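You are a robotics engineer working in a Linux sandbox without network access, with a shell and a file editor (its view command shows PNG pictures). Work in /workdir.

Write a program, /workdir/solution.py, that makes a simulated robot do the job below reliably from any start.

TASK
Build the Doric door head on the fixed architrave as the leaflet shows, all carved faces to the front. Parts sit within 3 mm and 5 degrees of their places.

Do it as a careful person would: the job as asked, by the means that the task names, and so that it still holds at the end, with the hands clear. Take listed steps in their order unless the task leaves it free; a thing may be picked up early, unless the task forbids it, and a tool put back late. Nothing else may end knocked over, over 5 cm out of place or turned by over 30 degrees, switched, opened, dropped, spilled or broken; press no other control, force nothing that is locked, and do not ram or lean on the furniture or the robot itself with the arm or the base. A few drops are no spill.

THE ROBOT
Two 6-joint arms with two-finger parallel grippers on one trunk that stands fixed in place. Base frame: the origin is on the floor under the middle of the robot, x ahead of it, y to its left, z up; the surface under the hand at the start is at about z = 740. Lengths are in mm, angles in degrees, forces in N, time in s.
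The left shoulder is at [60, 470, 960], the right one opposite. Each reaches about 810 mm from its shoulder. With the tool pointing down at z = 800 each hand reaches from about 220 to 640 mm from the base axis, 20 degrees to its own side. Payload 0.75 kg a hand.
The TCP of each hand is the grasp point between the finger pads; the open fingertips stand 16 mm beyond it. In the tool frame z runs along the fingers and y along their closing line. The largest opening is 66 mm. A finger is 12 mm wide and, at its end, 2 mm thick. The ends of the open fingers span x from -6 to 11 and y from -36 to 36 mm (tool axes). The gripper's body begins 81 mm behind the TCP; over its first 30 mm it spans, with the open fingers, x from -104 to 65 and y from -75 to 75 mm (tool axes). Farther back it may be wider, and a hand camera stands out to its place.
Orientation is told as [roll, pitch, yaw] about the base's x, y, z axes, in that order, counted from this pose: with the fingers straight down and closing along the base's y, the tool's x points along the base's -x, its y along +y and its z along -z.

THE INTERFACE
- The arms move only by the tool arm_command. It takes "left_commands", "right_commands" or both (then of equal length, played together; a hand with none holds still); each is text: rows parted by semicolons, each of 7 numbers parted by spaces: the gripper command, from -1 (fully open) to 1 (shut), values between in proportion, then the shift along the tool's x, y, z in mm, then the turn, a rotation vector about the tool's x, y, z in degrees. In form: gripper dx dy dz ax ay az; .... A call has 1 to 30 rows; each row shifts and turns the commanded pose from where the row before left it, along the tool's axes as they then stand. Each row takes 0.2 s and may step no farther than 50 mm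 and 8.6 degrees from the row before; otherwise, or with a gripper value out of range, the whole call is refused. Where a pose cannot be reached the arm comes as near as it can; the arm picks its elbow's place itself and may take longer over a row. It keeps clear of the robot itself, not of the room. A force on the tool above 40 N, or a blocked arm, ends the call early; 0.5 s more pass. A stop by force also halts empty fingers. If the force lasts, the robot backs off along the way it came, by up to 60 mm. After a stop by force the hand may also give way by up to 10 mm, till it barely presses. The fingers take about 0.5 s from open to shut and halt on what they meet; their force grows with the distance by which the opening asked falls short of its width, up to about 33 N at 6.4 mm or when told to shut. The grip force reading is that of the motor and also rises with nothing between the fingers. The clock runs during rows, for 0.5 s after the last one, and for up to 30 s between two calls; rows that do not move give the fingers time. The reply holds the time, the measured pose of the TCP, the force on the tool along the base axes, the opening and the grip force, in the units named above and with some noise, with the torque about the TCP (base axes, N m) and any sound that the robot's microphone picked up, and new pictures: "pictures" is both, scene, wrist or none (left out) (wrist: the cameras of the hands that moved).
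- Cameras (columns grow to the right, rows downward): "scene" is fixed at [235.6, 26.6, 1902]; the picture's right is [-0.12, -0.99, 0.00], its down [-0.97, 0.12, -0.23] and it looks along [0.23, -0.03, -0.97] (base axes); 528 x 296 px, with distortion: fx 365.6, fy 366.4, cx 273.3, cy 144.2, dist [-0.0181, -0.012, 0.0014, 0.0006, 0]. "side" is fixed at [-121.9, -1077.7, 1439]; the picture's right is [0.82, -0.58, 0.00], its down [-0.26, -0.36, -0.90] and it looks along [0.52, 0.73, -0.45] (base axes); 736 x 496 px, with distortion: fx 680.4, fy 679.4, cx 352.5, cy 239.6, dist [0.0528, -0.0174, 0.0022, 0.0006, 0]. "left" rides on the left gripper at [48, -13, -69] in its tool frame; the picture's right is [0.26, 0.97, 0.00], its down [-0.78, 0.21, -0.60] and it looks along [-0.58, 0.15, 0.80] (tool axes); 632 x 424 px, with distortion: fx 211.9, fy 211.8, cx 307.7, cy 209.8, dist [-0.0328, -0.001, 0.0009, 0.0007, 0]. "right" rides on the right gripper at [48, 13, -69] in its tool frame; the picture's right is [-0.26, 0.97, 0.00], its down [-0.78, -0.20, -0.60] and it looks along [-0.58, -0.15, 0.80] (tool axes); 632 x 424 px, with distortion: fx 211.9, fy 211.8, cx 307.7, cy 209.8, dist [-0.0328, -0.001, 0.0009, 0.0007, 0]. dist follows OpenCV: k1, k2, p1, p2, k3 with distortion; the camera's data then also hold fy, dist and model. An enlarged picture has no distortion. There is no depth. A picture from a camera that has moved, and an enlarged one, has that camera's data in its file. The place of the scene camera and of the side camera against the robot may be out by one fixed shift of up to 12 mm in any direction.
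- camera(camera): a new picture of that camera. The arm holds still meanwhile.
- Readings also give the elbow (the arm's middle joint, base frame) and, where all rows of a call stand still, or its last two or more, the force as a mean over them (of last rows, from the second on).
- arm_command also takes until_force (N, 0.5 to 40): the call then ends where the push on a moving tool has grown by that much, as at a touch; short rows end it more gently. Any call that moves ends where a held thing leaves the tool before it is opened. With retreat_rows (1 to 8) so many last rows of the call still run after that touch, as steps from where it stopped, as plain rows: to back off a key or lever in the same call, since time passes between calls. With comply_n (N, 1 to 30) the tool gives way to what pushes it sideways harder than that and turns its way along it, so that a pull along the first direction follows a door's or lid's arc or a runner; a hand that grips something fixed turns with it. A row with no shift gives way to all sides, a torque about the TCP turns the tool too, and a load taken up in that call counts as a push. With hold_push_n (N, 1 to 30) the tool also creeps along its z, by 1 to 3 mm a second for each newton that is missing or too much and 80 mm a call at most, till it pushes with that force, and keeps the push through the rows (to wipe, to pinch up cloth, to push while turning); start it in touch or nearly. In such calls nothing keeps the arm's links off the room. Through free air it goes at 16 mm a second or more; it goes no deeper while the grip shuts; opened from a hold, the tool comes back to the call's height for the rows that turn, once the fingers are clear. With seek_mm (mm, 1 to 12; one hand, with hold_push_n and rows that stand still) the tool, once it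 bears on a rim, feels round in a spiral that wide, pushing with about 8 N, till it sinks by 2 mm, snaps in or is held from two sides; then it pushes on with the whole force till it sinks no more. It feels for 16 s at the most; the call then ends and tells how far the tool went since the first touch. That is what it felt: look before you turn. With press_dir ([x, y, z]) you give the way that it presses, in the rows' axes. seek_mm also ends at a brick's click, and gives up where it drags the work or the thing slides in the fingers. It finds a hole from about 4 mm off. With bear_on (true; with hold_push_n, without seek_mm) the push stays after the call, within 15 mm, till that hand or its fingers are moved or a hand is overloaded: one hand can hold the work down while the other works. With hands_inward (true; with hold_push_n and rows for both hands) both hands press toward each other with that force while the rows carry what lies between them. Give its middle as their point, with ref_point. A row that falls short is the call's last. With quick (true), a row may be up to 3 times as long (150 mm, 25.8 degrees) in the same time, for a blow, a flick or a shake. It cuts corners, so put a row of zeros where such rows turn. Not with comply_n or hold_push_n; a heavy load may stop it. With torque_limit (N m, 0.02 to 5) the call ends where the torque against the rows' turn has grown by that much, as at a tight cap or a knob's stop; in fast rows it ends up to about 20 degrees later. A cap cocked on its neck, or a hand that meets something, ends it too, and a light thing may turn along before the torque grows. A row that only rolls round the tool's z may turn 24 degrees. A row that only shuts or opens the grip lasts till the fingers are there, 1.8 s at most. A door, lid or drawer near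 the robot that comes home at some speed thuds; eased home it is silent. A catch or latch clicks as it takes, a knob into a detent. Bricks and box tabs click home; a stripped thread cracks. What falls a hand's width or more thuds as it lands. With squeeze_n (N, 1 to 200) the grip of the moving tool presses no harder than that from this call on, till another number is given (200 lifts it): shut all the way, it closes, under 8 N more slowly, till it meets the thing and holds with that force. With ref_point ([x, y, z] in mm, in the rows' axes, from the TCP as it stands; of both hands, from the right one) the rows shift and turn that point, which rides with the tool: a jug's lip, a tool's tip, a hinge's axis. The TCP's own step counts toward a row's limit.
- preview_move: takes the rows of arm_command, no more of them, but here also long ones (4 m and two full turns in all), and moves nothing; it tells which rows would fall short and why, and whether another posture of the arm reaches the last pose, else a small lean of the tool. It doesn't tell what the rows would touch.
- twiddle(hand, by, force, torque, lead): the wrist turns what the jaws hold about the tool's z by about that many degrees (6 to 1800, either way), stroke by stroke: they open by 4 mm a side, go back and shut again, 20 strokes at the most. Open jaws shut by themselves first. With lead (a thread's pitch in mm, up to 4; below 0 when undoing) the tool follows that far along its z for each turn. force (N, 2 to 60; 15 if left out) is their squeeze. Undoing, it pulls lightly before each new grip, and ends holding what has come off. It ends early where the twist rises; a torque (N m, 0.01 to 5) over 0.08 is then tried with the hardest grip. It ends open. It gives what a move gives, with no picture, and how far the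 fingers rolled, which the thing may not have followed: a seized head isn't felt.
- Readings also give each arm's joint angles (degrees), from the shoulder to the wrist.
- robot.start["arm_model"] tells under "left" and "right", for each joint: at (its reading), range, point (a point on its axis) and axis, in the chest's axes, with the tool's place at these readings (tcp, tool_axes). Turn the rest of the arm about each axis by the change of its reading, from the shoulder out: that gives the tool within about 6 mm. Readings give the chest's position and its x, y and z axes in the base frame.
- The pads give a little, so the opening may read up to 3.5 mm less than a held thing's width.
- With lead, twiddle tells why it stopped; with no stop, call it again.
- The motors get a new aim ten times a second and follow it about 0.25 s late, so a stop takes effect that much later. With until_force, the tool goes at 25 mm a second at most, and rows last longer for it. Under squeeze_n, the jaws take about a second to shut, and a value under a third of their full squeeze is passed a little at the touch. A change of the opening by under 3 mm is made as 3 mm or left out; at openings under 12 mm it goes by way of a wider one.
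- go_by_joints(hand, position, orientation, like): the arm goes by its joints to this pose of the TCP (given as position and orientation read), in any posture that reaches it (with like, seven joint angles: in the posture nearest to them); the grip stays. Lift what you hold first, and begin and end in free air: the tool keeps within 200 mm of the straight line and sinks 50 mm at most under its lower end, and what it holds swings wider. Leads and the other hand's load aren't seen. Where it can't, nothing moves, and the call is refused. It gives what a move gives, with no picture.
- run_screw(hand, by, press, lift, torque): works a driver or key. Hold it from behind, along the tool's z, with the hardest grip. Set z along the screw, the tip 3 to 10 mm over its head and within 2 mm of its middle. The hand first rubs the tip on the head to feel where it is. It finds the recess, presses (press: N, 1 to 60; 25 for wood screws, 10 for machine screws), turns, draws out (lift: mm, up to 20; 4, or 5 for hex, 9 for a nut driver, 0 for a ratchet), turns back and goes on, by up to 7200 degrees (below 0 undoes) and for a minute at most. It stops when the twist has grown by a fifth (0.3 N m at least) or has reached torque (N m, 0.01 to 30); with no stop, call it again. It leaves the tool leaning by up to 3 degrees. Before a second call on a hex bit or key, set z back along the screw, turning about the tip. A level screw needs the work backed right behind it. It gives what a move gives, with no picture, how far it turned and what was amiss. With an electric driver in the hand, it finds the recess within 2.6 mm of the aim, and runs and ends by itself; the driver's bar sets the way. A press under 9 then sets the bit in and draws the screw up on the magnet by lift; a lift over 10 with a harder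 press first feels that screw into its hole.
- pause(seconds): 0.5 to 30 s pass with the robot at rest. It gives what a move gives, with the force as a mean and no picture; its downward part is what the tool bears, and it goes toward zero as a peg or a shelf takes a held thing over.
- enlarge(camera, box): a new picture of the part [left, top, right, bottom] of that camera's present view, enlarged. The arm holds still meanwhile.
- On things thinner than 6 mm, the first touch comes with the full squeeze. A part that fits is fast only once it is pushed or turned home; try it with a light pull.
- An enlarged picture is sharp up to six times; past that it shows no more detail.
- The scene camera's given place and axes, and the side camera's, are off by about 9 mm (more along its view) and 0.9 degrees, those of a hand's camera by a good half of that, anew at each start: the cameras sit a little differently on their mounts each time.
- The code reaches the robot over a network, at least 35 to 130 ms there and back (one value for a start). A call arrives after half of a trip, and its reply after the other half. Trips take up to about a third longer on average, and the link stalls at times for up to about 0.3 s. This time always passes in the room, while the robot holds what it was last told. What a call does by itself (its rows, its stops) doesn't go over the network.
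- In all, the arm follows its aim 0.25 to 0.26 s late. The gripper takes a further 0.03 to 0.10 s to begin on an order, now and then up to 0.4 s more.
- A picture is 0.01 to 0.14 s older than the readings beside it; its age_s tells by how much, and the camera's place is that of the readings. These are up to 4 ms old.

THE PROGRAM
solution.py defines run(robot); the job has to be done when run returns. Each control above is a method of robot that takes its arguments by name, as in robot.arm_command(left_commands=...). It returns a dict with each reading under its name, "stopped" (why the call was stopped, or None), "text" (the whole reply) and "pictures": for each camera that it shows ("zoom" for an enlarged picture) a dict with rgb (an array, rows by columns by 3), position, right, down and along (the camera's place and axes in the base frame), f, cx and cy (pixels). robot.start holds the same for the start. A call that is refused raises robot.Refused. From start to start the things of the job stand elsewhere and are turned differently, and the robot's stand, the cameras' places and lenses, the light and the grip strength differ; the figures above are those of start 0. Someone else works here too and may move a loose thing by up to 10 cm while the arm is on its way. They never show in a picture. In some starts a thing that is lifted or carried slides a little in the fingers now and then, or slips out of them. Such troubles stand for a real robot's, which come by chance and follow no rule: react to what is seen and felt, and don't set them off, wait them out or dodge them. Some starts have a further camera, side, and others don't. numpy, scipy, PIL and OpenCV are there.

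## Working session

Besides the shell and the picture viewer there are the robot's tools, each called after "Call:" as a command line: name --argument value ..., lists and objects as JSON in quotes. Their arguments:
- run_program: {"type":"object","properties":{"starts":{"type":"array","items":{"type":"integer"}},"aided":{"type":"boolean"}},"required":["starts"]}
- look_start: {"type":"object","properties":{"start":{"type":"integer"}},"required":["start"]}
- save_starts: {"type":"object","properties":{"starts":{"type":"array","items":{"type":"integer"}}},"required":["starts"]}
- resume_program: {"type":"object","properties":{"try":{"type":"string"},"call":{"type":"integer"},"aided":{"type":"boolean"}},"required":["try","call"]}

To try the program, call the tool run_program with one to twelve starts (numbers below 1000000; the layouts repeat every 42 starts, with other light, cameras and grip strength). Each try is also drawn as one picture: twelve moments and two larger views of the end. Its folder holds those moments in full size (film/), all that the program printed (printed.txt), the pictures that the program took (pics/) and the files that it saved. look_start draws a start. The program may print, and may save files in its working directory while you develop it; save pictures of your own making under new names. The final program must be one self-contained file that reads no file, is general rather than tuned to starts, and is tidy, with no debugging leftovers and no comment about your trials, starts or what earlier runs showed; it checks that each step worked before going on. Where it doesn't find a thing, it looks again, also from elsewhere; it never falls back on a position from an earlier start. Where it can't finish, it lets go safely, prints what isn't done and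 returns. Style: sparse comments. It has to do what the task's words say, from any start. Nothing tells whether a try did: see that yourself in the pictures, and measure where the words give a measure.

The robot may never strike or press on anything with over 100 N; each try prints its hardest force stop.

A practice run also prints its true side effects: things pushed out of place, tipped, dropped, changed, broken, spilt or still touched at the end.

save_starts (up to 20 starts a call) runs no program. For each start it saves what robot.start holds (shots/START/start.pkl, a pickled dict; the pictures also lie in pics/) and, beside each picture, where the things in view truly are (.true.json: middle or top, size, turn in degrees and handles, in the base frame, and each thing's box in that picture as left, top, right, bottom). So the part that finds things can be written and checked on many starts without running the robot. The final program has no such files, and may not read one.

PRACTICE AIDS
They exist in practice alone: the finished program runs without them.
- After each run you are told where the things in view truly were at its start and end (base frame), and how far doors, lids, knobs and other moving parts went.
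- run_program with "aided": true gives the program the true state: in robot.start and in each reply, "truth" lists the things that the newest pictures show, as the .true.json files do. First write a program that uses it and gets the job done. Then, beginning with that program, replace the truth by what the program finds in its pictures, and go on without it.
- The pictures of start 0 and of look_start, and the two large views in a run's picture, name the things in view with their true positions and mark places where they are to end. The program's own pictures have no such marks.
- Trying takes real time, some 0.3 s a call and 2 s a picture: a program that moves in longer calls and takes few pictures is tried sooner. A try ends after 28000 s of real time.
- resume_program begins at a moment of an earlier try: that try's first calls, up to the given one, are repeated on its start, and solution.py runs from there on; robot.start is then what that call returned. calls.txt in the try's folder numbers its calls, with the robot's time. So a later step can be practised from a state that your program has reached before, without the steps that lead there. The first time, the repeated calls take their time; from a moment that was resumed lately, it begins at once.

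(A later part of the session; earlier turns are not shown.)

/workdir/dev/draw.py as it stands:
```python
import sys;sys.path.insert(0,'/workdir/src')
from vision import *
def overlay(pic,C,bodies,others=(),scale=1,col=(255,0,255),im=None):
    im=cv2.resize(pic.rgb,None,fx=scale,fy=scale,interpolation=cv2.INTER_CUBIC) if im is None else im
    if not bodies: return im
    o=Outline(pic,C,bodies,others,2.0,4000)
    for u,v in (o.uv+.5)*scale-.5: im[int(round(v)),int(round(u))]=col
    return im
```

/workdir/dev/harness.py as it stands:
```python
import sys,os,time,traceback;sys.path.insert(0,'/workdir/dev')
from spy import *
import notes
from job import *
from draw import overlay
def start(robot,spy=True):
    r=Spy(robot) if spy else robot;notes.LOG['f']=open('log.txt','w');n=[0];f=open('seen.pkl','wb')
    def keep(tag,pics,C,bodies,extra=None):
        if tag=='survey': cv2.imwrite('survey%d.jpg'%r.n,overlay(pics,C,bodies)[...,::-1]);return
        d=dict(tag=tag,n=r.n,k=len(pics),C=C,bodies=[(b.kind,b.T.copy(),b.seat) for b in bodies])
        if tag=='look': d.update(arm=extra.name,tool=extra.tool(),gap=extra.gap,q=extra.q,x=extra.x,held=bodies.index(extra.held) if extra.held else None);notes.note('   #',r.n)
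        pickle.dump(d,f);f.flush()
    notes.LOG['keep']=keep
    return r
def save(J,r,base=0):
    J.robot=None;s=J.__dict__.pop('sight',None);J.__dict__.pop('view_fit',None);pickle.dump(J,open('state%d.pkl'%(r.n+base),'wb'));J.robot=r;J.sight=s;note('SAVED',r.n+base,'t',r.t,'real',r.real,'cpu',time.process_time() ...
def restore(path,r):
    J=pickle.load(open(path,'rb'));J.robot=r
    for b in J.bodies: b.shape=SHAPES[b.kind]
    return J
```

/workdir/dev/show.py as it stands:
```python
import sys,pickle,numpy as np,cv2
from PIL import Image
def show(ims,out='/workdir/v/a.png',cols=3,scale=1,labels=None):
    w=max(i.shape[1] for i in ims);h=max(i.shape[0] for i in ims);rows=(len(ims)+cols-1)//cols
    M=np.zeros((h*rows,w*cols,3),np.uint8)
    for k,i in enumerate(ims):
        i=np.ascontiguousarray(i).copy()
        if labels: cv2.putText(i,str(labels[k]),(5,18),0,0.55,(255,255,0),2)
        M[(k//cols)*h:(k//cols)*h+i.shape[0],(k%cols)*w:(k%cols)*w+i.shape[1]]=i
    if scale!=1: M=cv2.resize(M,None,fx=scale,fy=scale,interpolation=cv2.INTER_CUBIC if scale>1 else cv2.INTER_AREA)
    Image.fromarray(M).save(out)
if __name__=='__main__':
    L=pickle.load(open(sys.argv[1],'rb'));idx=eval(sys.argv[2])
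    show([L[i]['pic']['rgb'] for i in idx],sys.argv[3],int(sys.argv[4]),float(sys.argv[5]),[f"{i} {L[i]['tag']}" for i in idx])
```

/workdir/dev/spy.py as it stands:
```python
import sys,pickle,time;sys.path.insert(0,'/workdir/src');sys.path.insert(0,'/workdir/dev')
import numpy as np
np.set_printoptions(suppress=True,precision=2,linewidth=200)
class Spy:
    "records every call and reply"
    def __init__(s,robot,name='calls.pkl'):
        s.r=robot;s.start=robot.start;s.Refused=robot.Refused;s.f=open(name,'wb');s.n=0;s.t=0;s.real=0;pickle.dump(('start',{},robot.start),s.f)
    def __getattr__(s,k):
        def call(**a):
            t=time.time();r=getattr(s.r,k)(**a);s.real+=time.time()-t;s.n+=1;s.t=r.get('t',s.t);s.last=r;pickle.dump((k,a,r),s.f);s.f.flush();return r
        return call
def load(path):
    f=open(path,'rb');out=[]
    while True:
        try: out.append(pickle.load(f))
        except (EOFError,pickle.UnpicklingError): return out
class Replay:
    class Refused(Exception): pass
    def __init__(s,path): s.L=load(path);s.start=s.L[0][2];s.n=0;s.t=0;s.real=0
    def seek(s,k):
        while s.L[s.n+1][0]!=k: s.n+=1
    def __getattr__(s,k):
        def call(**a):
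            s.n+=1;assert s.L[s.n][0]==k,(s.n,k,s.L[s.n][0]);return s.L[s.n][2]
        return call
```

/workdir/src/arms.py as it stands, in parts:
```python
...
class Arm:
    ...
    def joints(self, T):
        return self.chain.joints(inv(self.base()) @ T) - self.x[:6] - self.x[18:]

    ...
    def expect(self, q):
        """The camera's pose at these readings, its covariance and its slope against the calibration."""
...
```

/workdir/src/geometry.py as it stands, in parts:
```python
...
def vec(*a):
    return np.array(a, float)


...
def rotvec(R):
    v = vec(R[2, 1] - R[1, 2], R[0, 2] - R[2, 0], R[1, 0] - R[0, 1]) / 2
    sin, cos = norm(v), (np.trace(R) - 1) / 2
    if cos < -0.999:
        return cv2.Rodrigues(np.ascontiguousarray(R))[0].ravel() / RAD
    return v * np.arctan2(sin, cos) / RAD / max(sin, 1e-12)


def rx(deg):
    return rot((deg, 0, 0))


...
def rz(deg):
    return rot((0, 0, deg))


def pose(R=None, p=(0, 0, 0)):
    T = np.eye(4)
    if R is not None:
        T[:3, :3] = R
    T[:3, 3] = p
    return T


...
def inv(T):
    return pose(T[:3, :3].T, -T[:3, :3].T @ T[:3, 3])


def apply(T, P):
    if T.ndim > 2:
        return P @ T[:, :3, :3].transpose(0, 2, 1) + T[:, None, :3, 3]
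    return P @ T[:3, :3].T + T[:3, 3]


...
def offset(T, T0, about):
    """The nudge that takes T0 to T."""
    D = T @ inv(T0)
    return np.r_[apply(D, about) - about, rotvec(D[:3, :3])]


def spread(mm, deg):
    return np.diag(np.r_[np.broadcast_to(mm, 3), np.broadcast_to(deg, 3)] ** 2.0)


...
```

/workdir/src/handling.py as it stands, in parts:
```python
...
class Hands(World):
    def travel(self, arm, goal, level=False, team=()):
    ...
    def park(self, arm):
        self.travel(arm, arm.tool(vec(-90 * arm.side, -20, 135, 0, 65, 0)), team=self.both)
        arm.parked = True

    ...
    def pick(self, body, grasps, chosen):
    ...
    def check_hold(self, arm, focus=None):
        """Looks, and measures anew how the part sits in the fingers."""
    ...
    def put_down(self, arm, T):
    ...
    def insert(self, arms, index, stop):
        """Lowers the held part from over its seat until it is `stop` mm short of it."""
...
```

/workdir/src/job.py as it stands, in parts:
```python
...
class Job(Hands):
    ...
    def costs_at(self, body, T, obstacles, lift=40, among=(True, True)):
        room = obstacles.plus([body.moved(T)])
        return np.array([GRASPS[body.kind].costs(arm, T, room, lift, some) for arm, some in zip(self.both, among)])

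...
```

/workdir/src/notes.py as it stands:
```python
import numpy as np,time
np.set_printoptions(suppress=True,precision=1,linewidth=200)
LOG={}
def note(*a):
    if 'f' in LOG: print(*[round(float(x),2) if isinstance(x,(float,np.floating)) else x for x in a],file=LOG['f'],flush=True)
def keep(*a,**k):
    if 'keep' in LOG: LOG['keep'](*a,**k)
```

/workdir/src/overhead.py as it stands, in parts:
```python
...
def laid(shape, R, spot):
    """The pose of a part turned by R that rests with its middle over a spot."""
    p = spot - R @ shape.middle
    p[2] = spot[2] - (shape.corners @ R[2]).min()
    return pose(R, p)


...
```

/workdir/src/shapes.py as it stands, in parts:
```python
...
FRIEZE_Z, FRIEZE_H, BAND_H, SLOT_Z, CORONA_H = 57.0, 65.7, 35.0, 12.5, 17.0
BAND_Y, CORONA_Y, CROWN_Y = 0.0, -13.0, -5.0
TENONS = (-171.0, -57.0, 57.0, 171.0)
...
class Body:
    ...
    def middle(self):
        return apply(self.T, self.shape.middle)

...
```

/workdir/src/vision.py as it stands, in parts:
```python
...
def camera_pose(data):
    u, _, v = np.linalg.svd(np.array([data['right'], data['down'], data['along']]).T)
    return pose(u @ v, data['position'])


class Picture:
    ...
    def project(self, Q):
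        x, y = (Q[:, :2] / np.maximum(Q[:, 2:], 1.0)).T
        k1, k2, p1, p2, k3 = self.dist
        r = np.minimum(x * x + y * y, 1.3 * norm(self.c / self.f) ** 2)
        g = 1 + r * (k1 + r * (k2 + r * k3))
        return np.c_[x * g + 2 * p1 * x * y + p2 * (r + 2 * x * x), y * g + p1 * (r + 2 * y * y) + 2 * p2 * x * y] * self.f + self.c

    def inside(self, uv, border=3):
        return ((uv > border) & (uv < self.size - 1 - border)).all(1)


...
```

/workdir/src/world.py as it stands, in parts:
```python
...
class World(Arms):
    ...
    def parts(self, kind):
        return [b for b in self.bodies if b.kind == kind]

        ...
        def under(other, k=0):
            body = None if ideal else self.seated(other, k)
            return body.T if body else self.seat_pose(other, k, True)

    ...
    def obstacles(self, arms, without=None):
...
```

View /workdir/v/a.png

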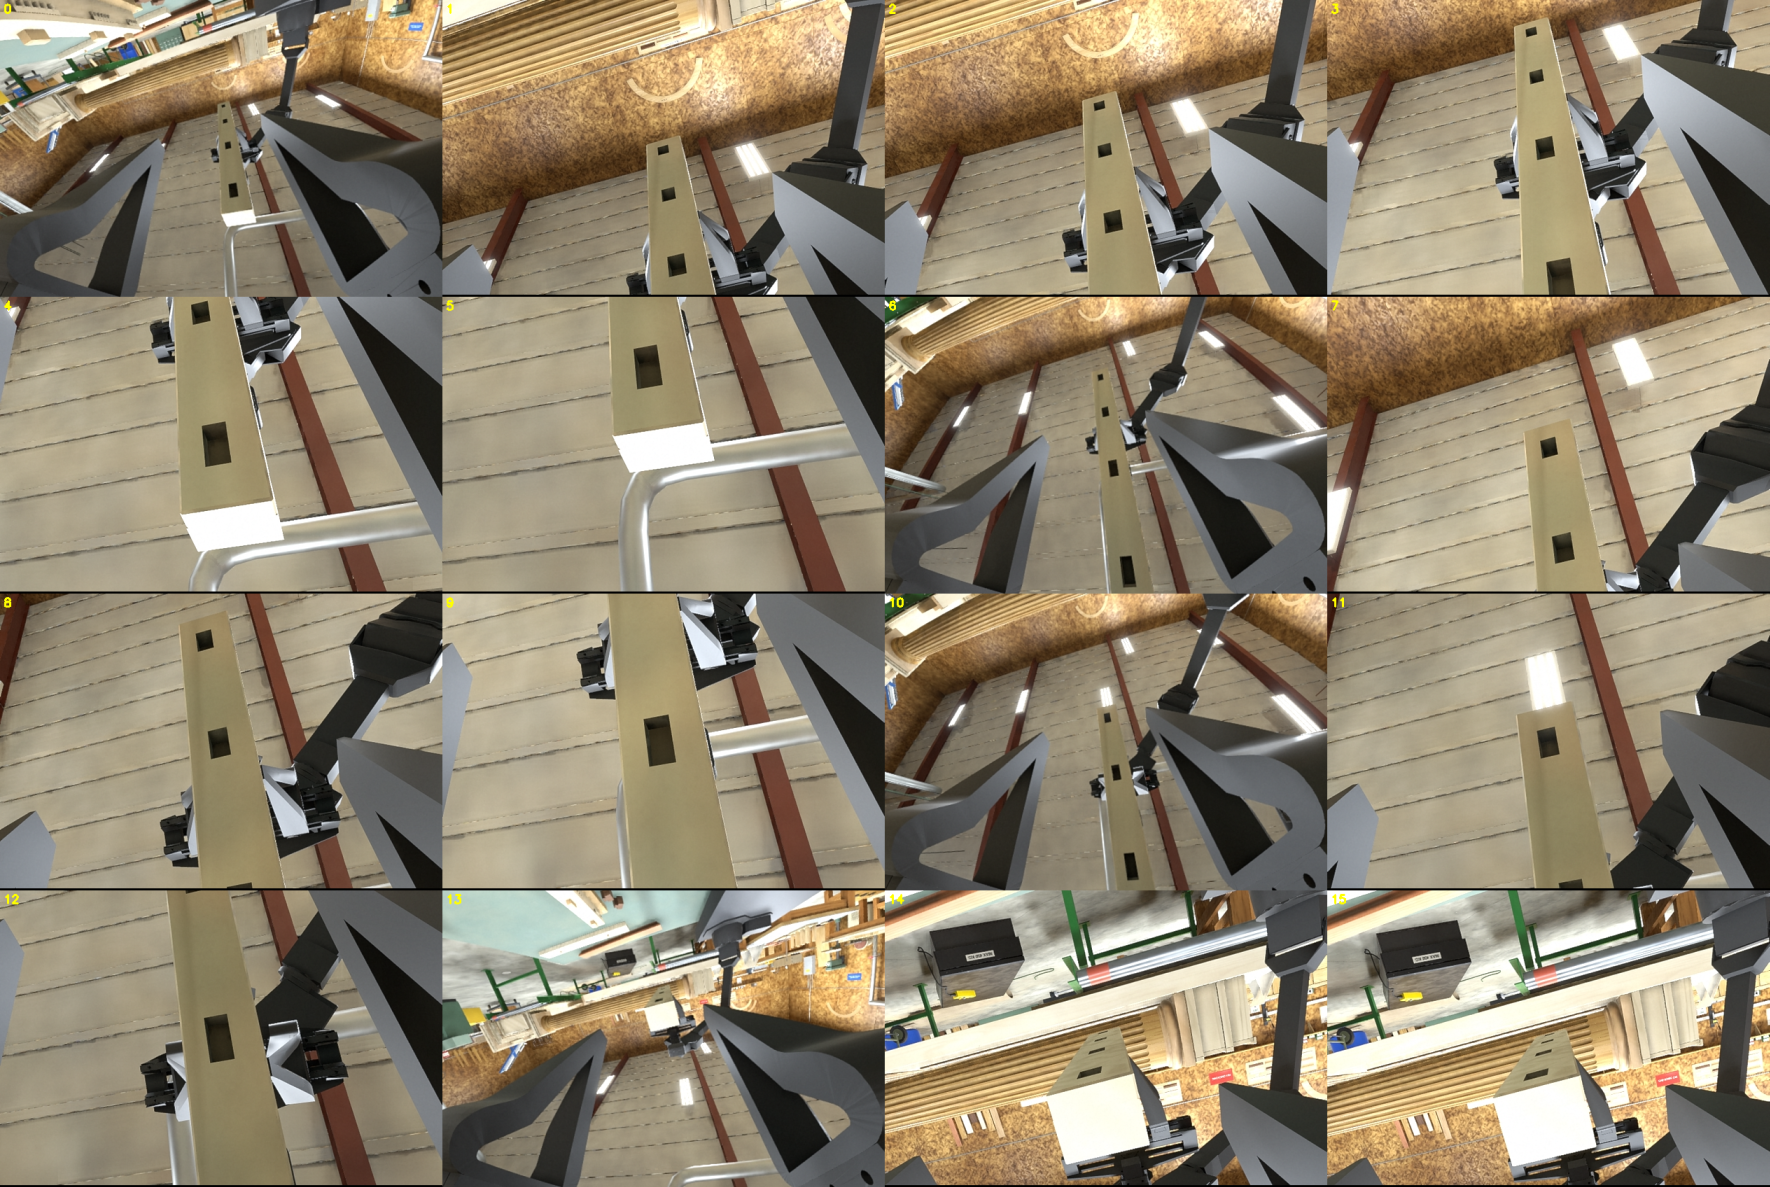

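View /workdir/runs/016_start0/film.png

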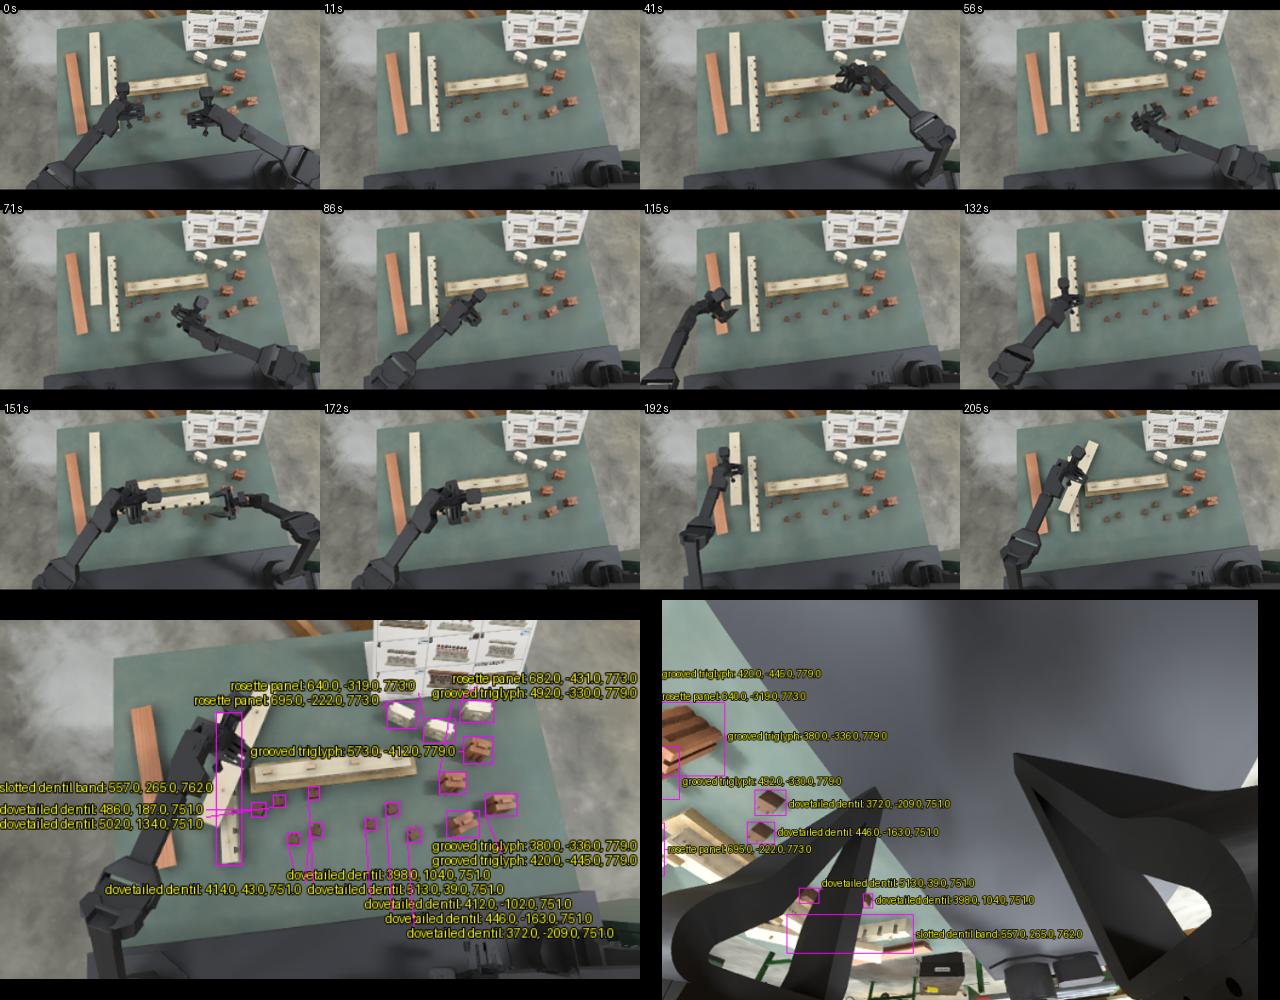

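```bash
cd /workdir; cat > /tmp/a.py <<'E'
import sys;sys.path.insert(0,'/workdir/dev')
from harness import *
from show import show
L=load('runs/016_start0/calls.pkl')
for k,a,r in L[-6:]:
    print(k,{x:(y if len(str(y))<900 else str(y)[:900]) for x,y in a.items()});print(r['text'][:900]);print()
import cv2
ims=[r['pictures']['left']['rgb'] for k,a,r in L[-16:] if k=='camera']
ims.append(cv2.resize(cv2.imread('runs/016_start0/film/11_205s.png')[...,::-1],(632,354)))
show(ims,cols=3)
E
python /tmp/a.py; cat runs/016_start0/printed.txt | tail
```

```text
arm_command {'left_commands': '-1.0000 -0.0499 0.2650 1.4967 -0.0807 -0.1920 -0.1817;-1.0000 0.0000 0.0000 0.0000 0.0000 0.0000 -0.0000'}
t: 196.7
left_position: [684.9, 354.2, 762.7]
left_orientation: [1.3, -21.3, -0.1]
left_wrist_force: [2.6, -0.5, 3.0]
left_moment: [-0.01, 0.22, 0.05]
left_finger_gap: 65.5
left_gripper_force: 0.1
left_joint angles: [12.3, 59.1, 0.0, 53.4, -7.8, 47.2, 16.7]
left_elbow: [341.0, 408.8, 1063.1]
right_position: [60.0, -247.8, 937.9]
right_orientation: [0.2, 0.0, 90.0]
right_wrist_force: [0.4, 2.2, 0.4]
right_moment: [-0.06, 0.02, 0.03]
right_finger_gap: 65.9
right_gripper_force: 0.1
right_joint angles: [89.8, -20.8, 0.0, 135.2, 0.2, 65.7, -0.3]
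right_elbow: [60.0, -521.0, 1262.1]
left joints allow a turn about the tool's z of: [190.0, -160.0]
chest position: [-0.2, -0.0, 959.9]
chest axes: [[1.0, 0.0, 0.0], [0.0, 1.0, 0.0], [0.0, 0.0, 1.0]]

arm_command {'left_commands': '-1.0000 -4.3472 -0.3636 -3.4559 0.0133 -0.3266 0.3614;-1.0000 -0.0000 0.0000 -0.0000 -0.0000 0.0000 0.0000'}
t: 197.7
left_position: [685.1, 354.3, 764.7]
left_orientation: [1.5, -21.1, -0.3]
left_wrist_force: [-10.1, 2.5, 2.0]
left_moment: [-0.01, -0.2, 0.0]
left_finger_gap: 65.5
left_gripper_force: 0.0
left_joint angles: [12.3, 59.0, 0.0, 52.9, -7.7, 47.9, 16.4]
left_elbow: [341.0, 408.8, 1063.1]
right_position: [60.0, -247.8, 937.9]
right_orientation: [0.2, 0.0, 90.0]
right_wrist_force: [0.5, 1.6, 0.1]
right_moment: [-0.04, 0.04, 0.03]
right_finger_gap: 65.9
right_gripper_force: 0.0
right_joint angles: [89.8, -20.8, 0.0, 135.2, 0.2, 65.7, -0.3]
right_elbow: [60.0, -521.0, 1262.1]
left joints allow a turn about the tool's z of: [190.0, -160.0]
chest position: [-0.2, -0.0, 959.9]
chest axes: [[1.0, 0.0, 0.0], [0.0, 1.0, 0.0], [0.0, 0.0, 1.0]]

arm_command {'left_commands': '1.0000 0.0000 0.0000 0.0000 0.0000 0.0000 0.0000;1.0000 0.0000 0.0000 0.0000 0.0000 -0.0000 0.0000;1.0000 0.0000 0.0000 0.0000 -0.0000 -0.0000 0.0000'}
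t: 199.3
left_position: [685.6, 354.0, 764.4]
left_orientation: [1.4, -21.3, -0.5]
left_wrist_force: [6.3, -1.9, 4.6]
left_mean force: [-0.08, 0.12, 3.32]
left_moment: [0.39, 0.33, 0.17]
left_finger_gap: 58.0
left_gripper_force: 33.5
left_joint angles: [12.2, 59.1, 0.0, 53.0, -7.5, 47.5, 16.0]
left_elbow: [341.0, 408.8, 1063.1]
right_position: [60.0, -247.8, 937.9]
right_orientation: [0.2, 0.0, 90.0]
right_wrist_force: [0.3, 1.9, -0.2]
right_mean force: [0.36, 1.84, -0.52]
right_moment: [-0.03, 0.02, 0.0]
right_finger_gap: 65.9
right_gripper_force: 0.1
right_joint angles: [89.8, -20.8, 0.0, 135.2, 0.2, 65.6, -0.3]
right_elbow: [60.0, -521.0, 1262.1]
left joints allow a turn about the tool's z of: [190.0, -160.0]
chest position: [-0.4, -0.1, 959.9]
chest axes: [[1.0, 0.0, 0.0003], [0.0, 1.0, 0.0001], [-0.0003, -0.0001, 1.0]]

arm_command {'left_commands': '1.0000 -10.2248 -1.1843 -19.5703 0.6067 -1.1537 -0.1706;1.0000 -2.7535 0.1151 -6.9818 -0.0130 -0.0023 -0.0133;1.0000 -7.1093 -0.4999 -9.5365 0.1083 -0.6281 -0.0699;1.0000 -2.7937 0.1110 -6.9831 -0.0134 -0.0023 -0.0146;1.0000 -0.0000 0.0000 0.0000 0.0000 0.0000 -0.0000;1.0000 0.0000 0.0000 0.0000 0.0000 -0.0000 0.0000'}
t: 201.1
left_position: [682.1, 353.3, 784.1]
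left_orientation: [1.2, -20.3, -0.5]
left_wrist_force: [3.2, -0.9, -7.6]
left_mean force: [3.39, -0.69, -8.43]
left_moment: [0.0, -0.12, -0.01]
left_finger_gap: 58.0
left_gripper_force: 33.3
left_joint angles: [12.3, 56.9, 0.0, 53.1, -6.7, 50.5, 15.4]
left_elbow: [337.1, 410.0, 1074.1]
right_position: [60.0, -247.8, 938.0]
right_orientation: [0.2, 0.0, 90.0]
right_wrist_force: [-0.9, 1.4, 0.1]
right_mean force: [0.66, 1.53, -0.31]
right_moment: [0.01, -0.01, 0.01]
right_finger_gap: 65.9
right_gripper_force: 0.1
right_joint angles: [89.8, -20.8, 0.0, 135.2, 0.2, 65.6, -0.3]
right_elbow: [60.0, -521.0, 1262.1]
left joints allow a turn about the tool's z of: [190.0, -160.0]
chest position: [-0.1, -0.0, 959.9]
chest axes: [[1.0, 0.0, -0.0001], [0.0, 1.0, 0.0], [0.0001, 0.0, 1.0]]

camera {'camera': 'left'}
taken

arm_command {'left_commands': '1.0000 -3.1041 -3.4606 -10.9471 0.2453 0.0025 0.8007;1.0000 2.9779 -8.5531 -7.4707 0.6048 0.6272 1.9495;1.0000 -1.1092 -12.7294 -12.1828 0.9903 -0.0027 2.6406;1.0000 -1.1604 -16.5064 -14.4955 1.2808 -0.0092 3.4066;1.0000 -1.2379 -20.3724 -16.3649 1.5680 -0.0109 4.1693;1.0000 -1.6054 -20.6239 -15.9520 1.5764 -0.0197 4.1880;1.0000 -2.0850 -20.7327 -15.7439 1.5743 -0.0271 4.1810;1.0000 -2.5620 -20.8253 -15.5339 1.5699 -0.0298 4.1711;1.0000 -3.0341 -20.9068 -15.3234 1.5671 -0.0342 4.1647;1.0000 -7.2070 -20.5928 -18.1145 1.4698 -0.6731 4.1794;1.0000 -4.0608 -21.0757 -14.9237 1.5811 -0.0503 4.1524;1.0000 -4.5109 -21.0899 -14.6896 1.5783 -0.0570 4.1475;1.0000 -4.9525 -21.0939 -14.4536 1.5760 -0.0636 4.1444;1.0000 -5.3851 -21.0887 -14.2152 1.5741 -0.0702 4.1430;1.0000 -5.8084 -21.0748 -13.9740 1.5726 -0.0768 4.1435;1.0000 -6.2216 -21.0528 -13.7294 1.5715 -0.0836 4.1459;1.0000 -6.6243 -21.0229 -1'}
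t: 204.6
left_position: [602.9, 192.7, 935.0]
left_orientation: [1.9, -21.0, -38.8]
left_wrist_force: [4.8, -2.2, 1.7]
left_moment: [0.02, 0.2, 0.01]
left_finger_gap: 0.0
left_gripper_force: 25.2
left_joint angles: [26.2, 40.4, 0.0, 55.0, 2.9, 63.7, -13.1]
left_elbow: [274.9, 363.9, 1149.9]
right_position: [60.0, -247.8, 938.0]
right_orientation: [0.2, 0.0, 90.1]
right_wrist_force: [-0.9, 3.0, -0.9]
right_moment: [-0.03, 0.02, 0.03]
right_finger_gap: 65.9
right_gripper_force: 0.2
right_joint angles: [89.9, -20.8, 0.0, 135.2, 0.2, 65.6, -0.3]
right_elbow: [60.0, -521.0, 1262.1]
left joints allow a turn about the tool's z of: [160.0, -180.0]
chest position: [-0.2, -0.0, 959.9]
chest axes: [[1.0, 0.0, 0.0], [0.0, 1.0, 0.0], [0.0, 0.0, 1.0]]
stopped in row 11 (left hand): the held thing left the tool; the commanded pose is now the measured one
```

```bash
cd /workdir; cat > dev/under.py <<'E'
import sys;sys.path.insert(0,'/workdir/dev')
from harness import *
from show import show
def rect(pic,M,x0,x1,y0,y1,s=8,z=0):
    X,Y=np.meshgrid(np.arange(x0,x1,1/s),np.arange(y0,y1,1/s))
    uv=pic.project(apply(M,np.c_[X.ravel(),Y.ravel(),X.ravel()*0+z])).reshape(*X.shape,2).astype('f4')
    return cv2.remap(pic.rgb,uv[...,0],uv[...,1],cv2.INTER_CUBIC)
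def edges(im,s,x0,y0,xa,xb):
    g=im.astype('f4').mean(2)[:,int((xa-x0)*s):int((xb-x0)*s)].mean(1);d=np.abs(np.gradient(cv2.GaussianBlur(g[:,None],(0,0),1.5).ravel()))
    i=[k for k in range(1,len(d)-1) if d[k]>d[k-1] and d[k]>=d[k+1] and d[k]>0.2*d.max()]
    return [(round(k/s+y0,1),round(float(d[k]),1)) for k in i]
if __name__=='__main__':
    U=pickle.load(open(sys.argv[1],'rb'));ims=[]
    for u in U:
        if u['kind']!=sys.argv[2]: continue
        pics=[Picture(p) for p in u['pics']];b=Body(u['kind'],u['T'])
        f=Fit(pics,u['C'],None,[b],{b:(b.T,spread(3,1))},(),(6,4,3,2,1.5,1,.8,.8));M=inv(u['C'])@f.T[b]
        print(f.score,offset(f.T[b],b.T,b.middle),inv(M)[:3,3])
        for x in eval(sys.argv[3]):
            best=None
            for p in pics[1:]:
                uv=p.project(apply(M,np.array([[x-18,-30,0],[x+18,30,0],[x-18,30,0],[x+18,-30,0.]])))
                if p.inside(uv).all(): best=p
            if best is None: continue
            im=rect(best,M,x-20,x+20,-34,34,6);ims.append(im);print('  ',x,edges(im,6,x-20,-34,x-2,x+2),'| x',edges(im.transpose(1,0,2),6,-34,x-20,eval(sys.argv[4])-1.5,eval(sys.argv[4])+1.5))
    show(ims,cols=6)
E
python dev/under.py runs/016_start0/under.pkl band "(-171,-57,57,171)" 0
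```

```text
0.42615340878870356 [ 0.2 -0.6  0.3  0.2  0.7  0.2] [ 310.   -21.1 -181.2]
   -171 [(-20.5, 20.9), (-19.3, 10.4), (-4.2, 18.9), (8.2, 15.4), (20.5, 5.1), (22.0, 15.3)] | x [(-184.7, 6.9), (-160.3, 8.3)]
   -57 [(-21.0, 17.9), (-19.8, 13.7), (-4.3, 23.1), (8.3, 19.3)] | x [(-71.2, 8.0), (-46.7, 12.4)]
   57 [(-24.0, 22.9), (-21.0, 35.4), (-20.0, 21.9), (-4.3, 27.2), (8.3, 23.9), (23.8, 13.1), (25.5, 26.8), (30.8, 10.5)] | x [(42.7, 14.7), (67.8, 18.1)]
   171 [(-21.0, 21.7), (-20.2, 27.4), (-4.3, 23.9), (8.3, 23.4), (21.0, 9.2)] | x [(157.3, 18.8), (182.7, 23.1)]
0.3144563740240691 [0.7 8.8 3.5 0.7 0.2 0. ] [ 156.9  -20.7 -197.8]
   -171 [(-21.2, 6.2), (-5.0, 19.9), (6.8, 4.5), (8.0, 16.4), (20.8, 11.2), (21.8, 5.2)] | x [(-184.2, 10.7), (-158.2, 15.3)]
   -57 [(-21.0, 7.1), (-5.0, 20.3), (8.0, 19.0), (21.0, 9.3)] | x [(-65.8, 12.2), (-40.0, 19.4)]
   57 [(-21.5, 8.3), (-20.8, 18.8), (-4.8, 27.0), (8.2, 26.7)] | x [(51.8, 23.5)]
0.3490432301389963 [ 0.1  3.7  2.5  0.7 -0.1  0.2] [  33.7  -20.  -223.4]
   -171 [(-20.8, 4.9), (-4.7, 22.2), (8.3, 17.0), (21.0, 9.9)] | x [(-184.3, 12.8), (-158.5, 17.7)]
   -57 [(-25.7, 12.5), (-21.0, 22.0), (-5.0, 21.0), (8.0, 20.1), (20.8, 5.6)] | x [(-66.8, 15.0), (-41.2, 20.8)]
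0.1550639370944854 [ 0.8 -0.8 -0.7  0.3 -1.   0.3] [407.9 -19.5  15.1]
   -171 [(-21.2, 14.6), (-20.0, 4.3)] | x [(-189.7, 0.0), (-188.8, 0.0), (-188.2, 0.0), (-186.2, 0.0), (-185.2, 0.0), (-183.8, 0.0), (-182.3, 0.0), (-180.8, 0.0), (-179.7, 0.0), (-177.5, 0.0), (-175.8, 0.0), (-174.7, 0.0), (-173.7, 0.0), (-173.0, 0.0), (-172.3, 0.0), (-171.3, 0.0), (-170.7, 0.0), (-169.7, 0.0), (-169.0, 0.0), (-168.0, 0.0), (-163.2, 0.0), (-158.0, 0.0), (-157.3, 0.0), (-155.8, 0.0), (-154.8, 0.0), (-152.0, 0.0)]
   -57 [(-19.7, 2.8), (-4.7, 8.2), (-3.2, 2.8), (-2.2, 1.9), (0.8, 3.0), (2.2, 2.7), (5.2, 1.7), (6.5, 2.7), (7.5, 5.7)] | x [(-76.7, 0.1), (-75.7, 0.3), (-74.5, 0.3), (-73.3, 0.3), (-72.2, 0.4), (-71.2, 0.4), (-70.0, 0.4), (-68.8, 0.4), (-67.5, 0.5), (-67.0, 0.5), (-66.0, 0.5), (-64.8, 0.5), (-64.0, 0.6), (-62.8, 0.6), (-61.7, 0.6), (-60.7, 0.6), (-59.7, 0.6), (-58.5, 0.7), (-57.5, 0.6), (-56.3, 0.6), (-55.3, 0.6), (-54.5, 0.6), (-53.7, 0.6), (-52.7, 0.6), (-51.7, 0.6), (-50.7, 0.5), (-49.7, 0.5), (-48.5, 0.5), (-47.7, 0.5), (-46.5, 0.5), (-45.5, 0.4), (-44.5, 0.3), (-41.3, 0.2)]
   57 [(-20.3, 12.8), (-19.3, 2.6), (6.8, 8.7), (19.8, 2.6), (21.7, 3.3)] | x [(40.2, 0.1), (42.0, 0.1), (43.7, 0.2), (45.0, 0.2), (46.3, 0.2), (46.8, 0.2), (47.8, 0.2), (49.2, 0.2), (49.8, 0.2), (51.5, 0.2), (52.8, 0.2), (53.5, 0.2), (56.7, 0.1), (60.7, 0.0), (61.7, 0.1), (62.8, 0.1), (64.0, 0.1), (64.8, 0.2), (65.8, 0.2), (67.0, 0.2), (67.7, 0.2), (68.7, 0.2), (69.3, 0.2), (70.5, 0.2), (71.5, 0.2), (73.2, 0.1), (75.5, 0.1)]
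   171 [(-33.7, 3.6), (-32.3, 5.8), (-31.2, 13.3), (-30.3, 4.9), (-28.7, 6.0), (-27.5, 4.1), (-26.7, 7.0), (-25.3, 4.2), (-23.2, 5.5), (-22.3, 9.3), (-18.5, 2.9), (-17.7, 2.9), (-16.7, 6.0), (-16.0, 4.9), (-15.0, 3.6), (-14.3, 2.9), (-11.7, 3.1), (-9.8, 3.0), (-4.7, 2.9), (-1.8, 3.0), (4.2, 3.0), (18.7, 4.9), (24.2, 6.9), (25.0, 4.6), (27.3, 3.1), (28.7, 5.1), (29.7, 4.5), (32.0, 3.5)] | x [(165.8, 1.1), (184.7, 3.6)]
```

View /workdir/v/a.png

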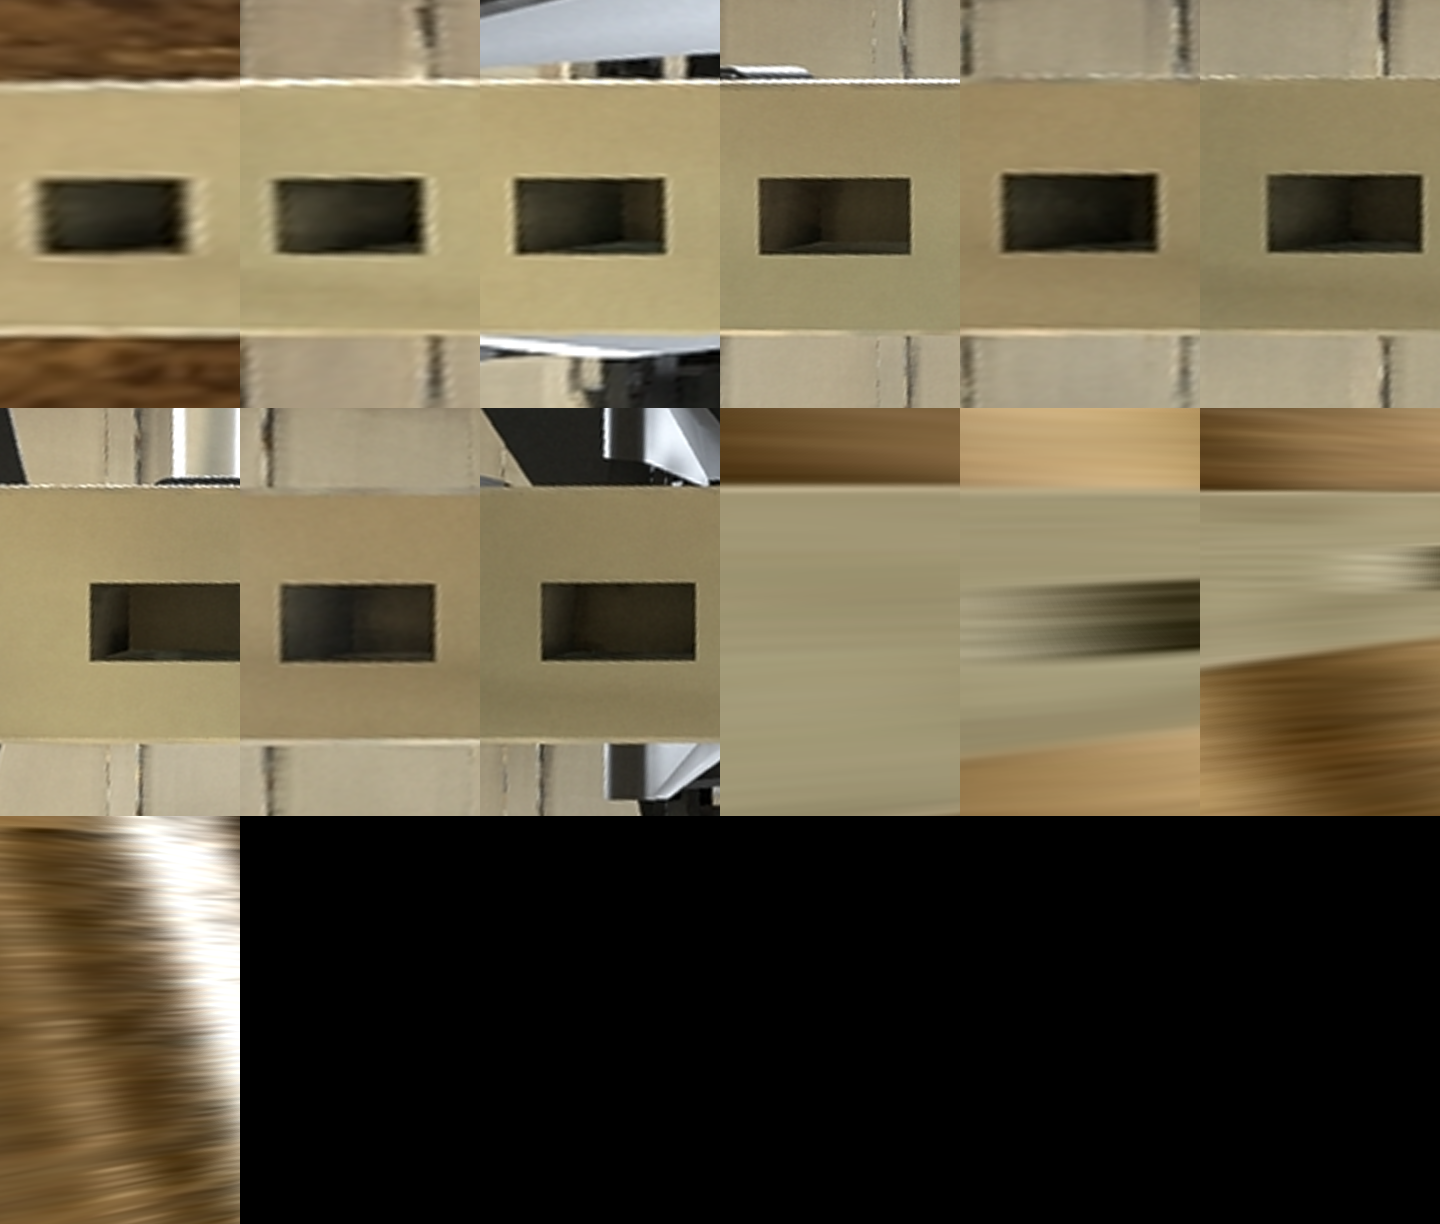

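```bash
cd /workdir; sed -i 's/^BAND_Y, CORONA_Y, CROWN_Y = 0.0,/BAND_Y, CORONA_Y, CROWN_Y = -1.7,/' src/shapes.py
cat > solution.py <<'E'
import sys;sys.path.insert(0,'/workdir/dev')
from harness import *
def run(robot):
    r=start(robot);J=restore('/workdir/runs/016_start0/state93.pkl',r)
    L,R=J.both;out=[]
    try:
        for kind,off in (('crown',0),('corona',-30)):
            save(J,r,93);b=J.parts(kind)[0];b.facing=99
            if b.T[1,1]<0: b.T=b.T@HALF_TURN
            G=GRASPS[kind];c=J.costs_at(b,b.T,J.obstacles(J.both,b))[0]-G.risk+np.abs(apply(G.T,PAD[None])[:,0,0]-off)+J.costs_at(b,pose(rz(-90),(400,40,1050)),J.obstacles(J.both,b),0)[0]
            J.pick(b,G,{L:c.argmin()});T0=b.T.copy();T0[2,3]=740;T0=laid(b.shape,rz(rotvec(T0[:3,:3])[2]),np.r_[b.middle[:2],740])
            J.check_hold(L)
            J.travel(L,pose(rz(-90),(400,40,1050))@inv(L.hold),level=True);J.check_hold(L)
            for p,turn in (((400,-200,920),0),((400,-60,920),-20),((400,-290,1085),20),((400,-270,1040),20)):
                J.travel(R,pose(rx(-turn)@np.array([[0,0,-1.],[-1,0,0],[0,1,0]]).T,p),team=J.both)
                d=r.camera(camera='right')['pictures']['right'];q=R.chain.joints(camera_pose(d)@inv(R.lens));C=R.expect(q)[0];z=[]
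                for x in (-140,0,140,215):
                    uv=Picture(d).project(apply(inv(C)@b.T,vec(x,0,0)[None]))[0]
                    if 60<uv[0]<570 and 40<uv[1]<380:
                        u,v=np.clip(uv-(105,70),0,(420,282)).astype(int).tolist();z.append(r.enlarge(camera='right',box=[u,v,u+210,v+141])['pictures']['zoom'])
                out.append(dict(kind=kind,T=b.T.copy(),C=C,pics=[d]+z));pickle.dump(out,open('under.pkl','wb'))
            J.travel(R,pose(np.array([[0,0,-1.],[-1,0,0],[0,1,0]]).T,(380,-300,950)),team=J.both);J.park(R)
            J.put_down(L,T0)
    except Exception: note(traceback.format_exc())
E
```

```text
(no output)
```

Call:
resume_program --try "016_start0" --call 93

```text
start 0: the program ran to its end; ended at 308 s after 95 calls; force stops 0; side effects: none; picture: runs/017_start0/film.png
truly, at the start (base frame, mm): grooved triglyph middle [380.0, -336.0, 779.0], turned -71.0 degrees; grooved triglyph middle [420.0, -445.0, 779.0], turned -90.0 degrees; grooved triglyph middle [492.0, -330.0, 779.0], turned -100.0 degrees; grooved triglyph middle [573.0, -412.0, 779.0], turned -114.0 degrees; rosette panel middle [695.0, -222.0, 773.0], turned -124.0 degrees; rosette panel middle [640.0, -319.0, 773.0], turned -115.0 degrees; rosette panel middle [682.0, -431.0, 773.0], turned -105.0 degrees; slotted dentil band middle [557.0, 266.0, 762.0], turned -1.0 degrees; dovetailed dentil middle [486.0, 187.0, 751.0], turned -120.0 degrees; dovetailed dentil middle [398.0, 104.0, 751.0], turned -102.0 degrees; dovetailed dentil middle [502.0, 134.0, 751.0], turned -88.0 degrees; dovetailed dentil middle [513.0, 39.0, 751.0], turned -90.0 degrees; dovetailed dentil middle [414.0, 43.0, 751.0], turned -108.0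 degrees; dovetailed dentil middle [412.0, -102.0, 751.0], turned -102.0 degrees; dovetailed dentil middle [446.0, -163.0, 751.0], turned -74.0 degrees; dovetailed dentil middle [372.0, -209.0, 751.0], turned -67.0 degrees
truly, at the end (base frame, mm): grooved triglyph middle [380.0, -336.0, 779.0], turned -71.0 degrees; grooved triglyph middle [420.0, -445.0, 779.0], turned -90.0 degrees; grooved triglyph middle [492.0, -330.0, 779.0], turned -100.0 degrees; grooved triglyph middle [573.0, -412.0, 779.0], turned -114.0 degrees; rosette panel middle [695.0, -222.0, 773.0], turned -124.0 degrees; rosette panel middle [640.0, -319.0, 773.0], turned -115.0 degrees; rosette panel middle [682.0, -431.0, 773.0], turned -105.0 degrees; slotted dentil band middle [557.0, 265.0, 762.0], turned -1.0 degrees; dovetailed dentil middle [486.0, 187.0, 751.0], turned -120.0 degrees; dovetailed dentil middle [398.0, 104.0, 751.0], turned -102.0 degrees; dovetailed dentil middle [502.0, 134.0, 751.0], turned -88.0 degrees; dovetailed dentil middle [513.0, 39.0, 751.0], turned -90.0 degrees; dovetailed dentil middle [414.0, 43.0, 751.0], turned -108.0 degrees; dovetailed dentil middle [412.0, -102.0, 751.0], turned -102.0 degrees; dovetailed dentil middle [446.0, -163.0, 751.0], turned -74.0 degrees; dovetailed dentil middle [372.0, -209.0, 751.0], turned -67.0 degrees
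```

```bash
cd /workdir; grep -v settle runs/017_start0/log.txt; cat > /tmp/a.py <<'E'
import sys;sys.path.insert(0,'/workdir/dev')
from harness import *
from show import show
U=pickle.load(open('runs/017_start0/under.pkl','rb'))
print([(u['kind'],len(u['pics'])) for u in U])
ims=[p['rgb'] for u in U for p in u['pics'][1:]]
show(ims,cols=6,scale=0.45,labels=list(range(len(ims))))
E
python /tmp/a.py
```

```text
SAVED 93 t 0 real 0 cpu 1.62
PICK crown [582.  465.1 752.5] [('l', np.int64(57), array([ 0.,  0., 20.]), array([ 0.4,  0. , -0.9]))]
  look l blur 1.06 score 0.53 131 [-0.2 -0.1 -0.1  0.   0.  -0. ] []
   # 2
  refit crown 0.6 139 [-2.  -0.8  0.9  0.1  0.2 -0.1]
  gaps [57.2]
  look l blur 0.8 score 0.52 111 [-0.  -0.1 -0.   0.   0.  -0. ] []
   # 9
  refit crown 0.57 109 [-0.2 -0.8 -0.7 -0.2 -0.   0.6]
  look l blur 1.1 score 0.36 60 [ 0.1 -0.   0.2 -0.1 -0.   0. ] []
   # 11
  refit crown 0.49 109 [ 0.1  0.1  0.3 -0.  -0.1  0. ]
PUT crown [580.5 463.2 740. ] [0.  0.  6.4]
  look l blur 1.11 score 0.51 108 [-0.1  0.  -0.1  0.   0.  -0. ] []
   # 40
  refit crown 0.53 108 [-0.4 -0.1 -0.2  0.2 -1.5  0. ]
  look l blur 0.82 score 0.52 113 [-0. -0. -0.  0. -0. -0.] []
   # 46
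  refit crown 0.61 138 [-1.5  0.1  0.9  0.1  0.1 -0.3]
SAVED 139 t 245.5 real 73.83 cpu 3.03
PICK corona [713.6 359.6 753. ] [('l', np.int64(58), array([-30. ,   0. ,  13.5]), array([ 0.3, -0. , -0.9]))]
  look l blur 1.2 score 0.56 254 [-0.1  0.7  0.1 -0.1 -0.   0. ] []
   # 48
  refit corona 0.63 294 [-0.2  0.2  0.7  0.   0.1 -0.1]
  gaps [58.0]
  look l blur 0.73 score 0.39 243 [ 0.   0.4 -0.  -0.   0.   0. ] []
   # 58
  refit corona 0.64 239 [-0.6 -0.   0.3 -0.5 -1.   0.1]
  look l blur 1.06 score 0.35 32 [ 0.  0.  0. -0. -0.  0.] []
   # 60
  refit corona 0.55 237 [ 0.   0.2  0.1 -0.   0.2  0. ]
PUT corona [710.6 359.6 740. ] [ 0.   0.  -1.2]
  look l blur 1.18 score 0.4 258 [ 0.   0.5  0.2 -0.  -0.   0. ] []
   # 89
  refit corona 0.64 238 [-0.5  0.4  0.6 -0.  -0.4 -0. ]
  look l blur 0.76 score 0.41 268 [-0.   0.3 -0.  -0.   0.   0. ] []
   # 95
  refit corona 0.64 299 [ 0.6  0.4  0.6  0.   0.  -0.2]
[('crown', 5), ('crown', 4), ('crown', 5), ('crown', 5), ('corona', 5), ('corona', 4), ('corona', 5), ('corona', 5)]
```

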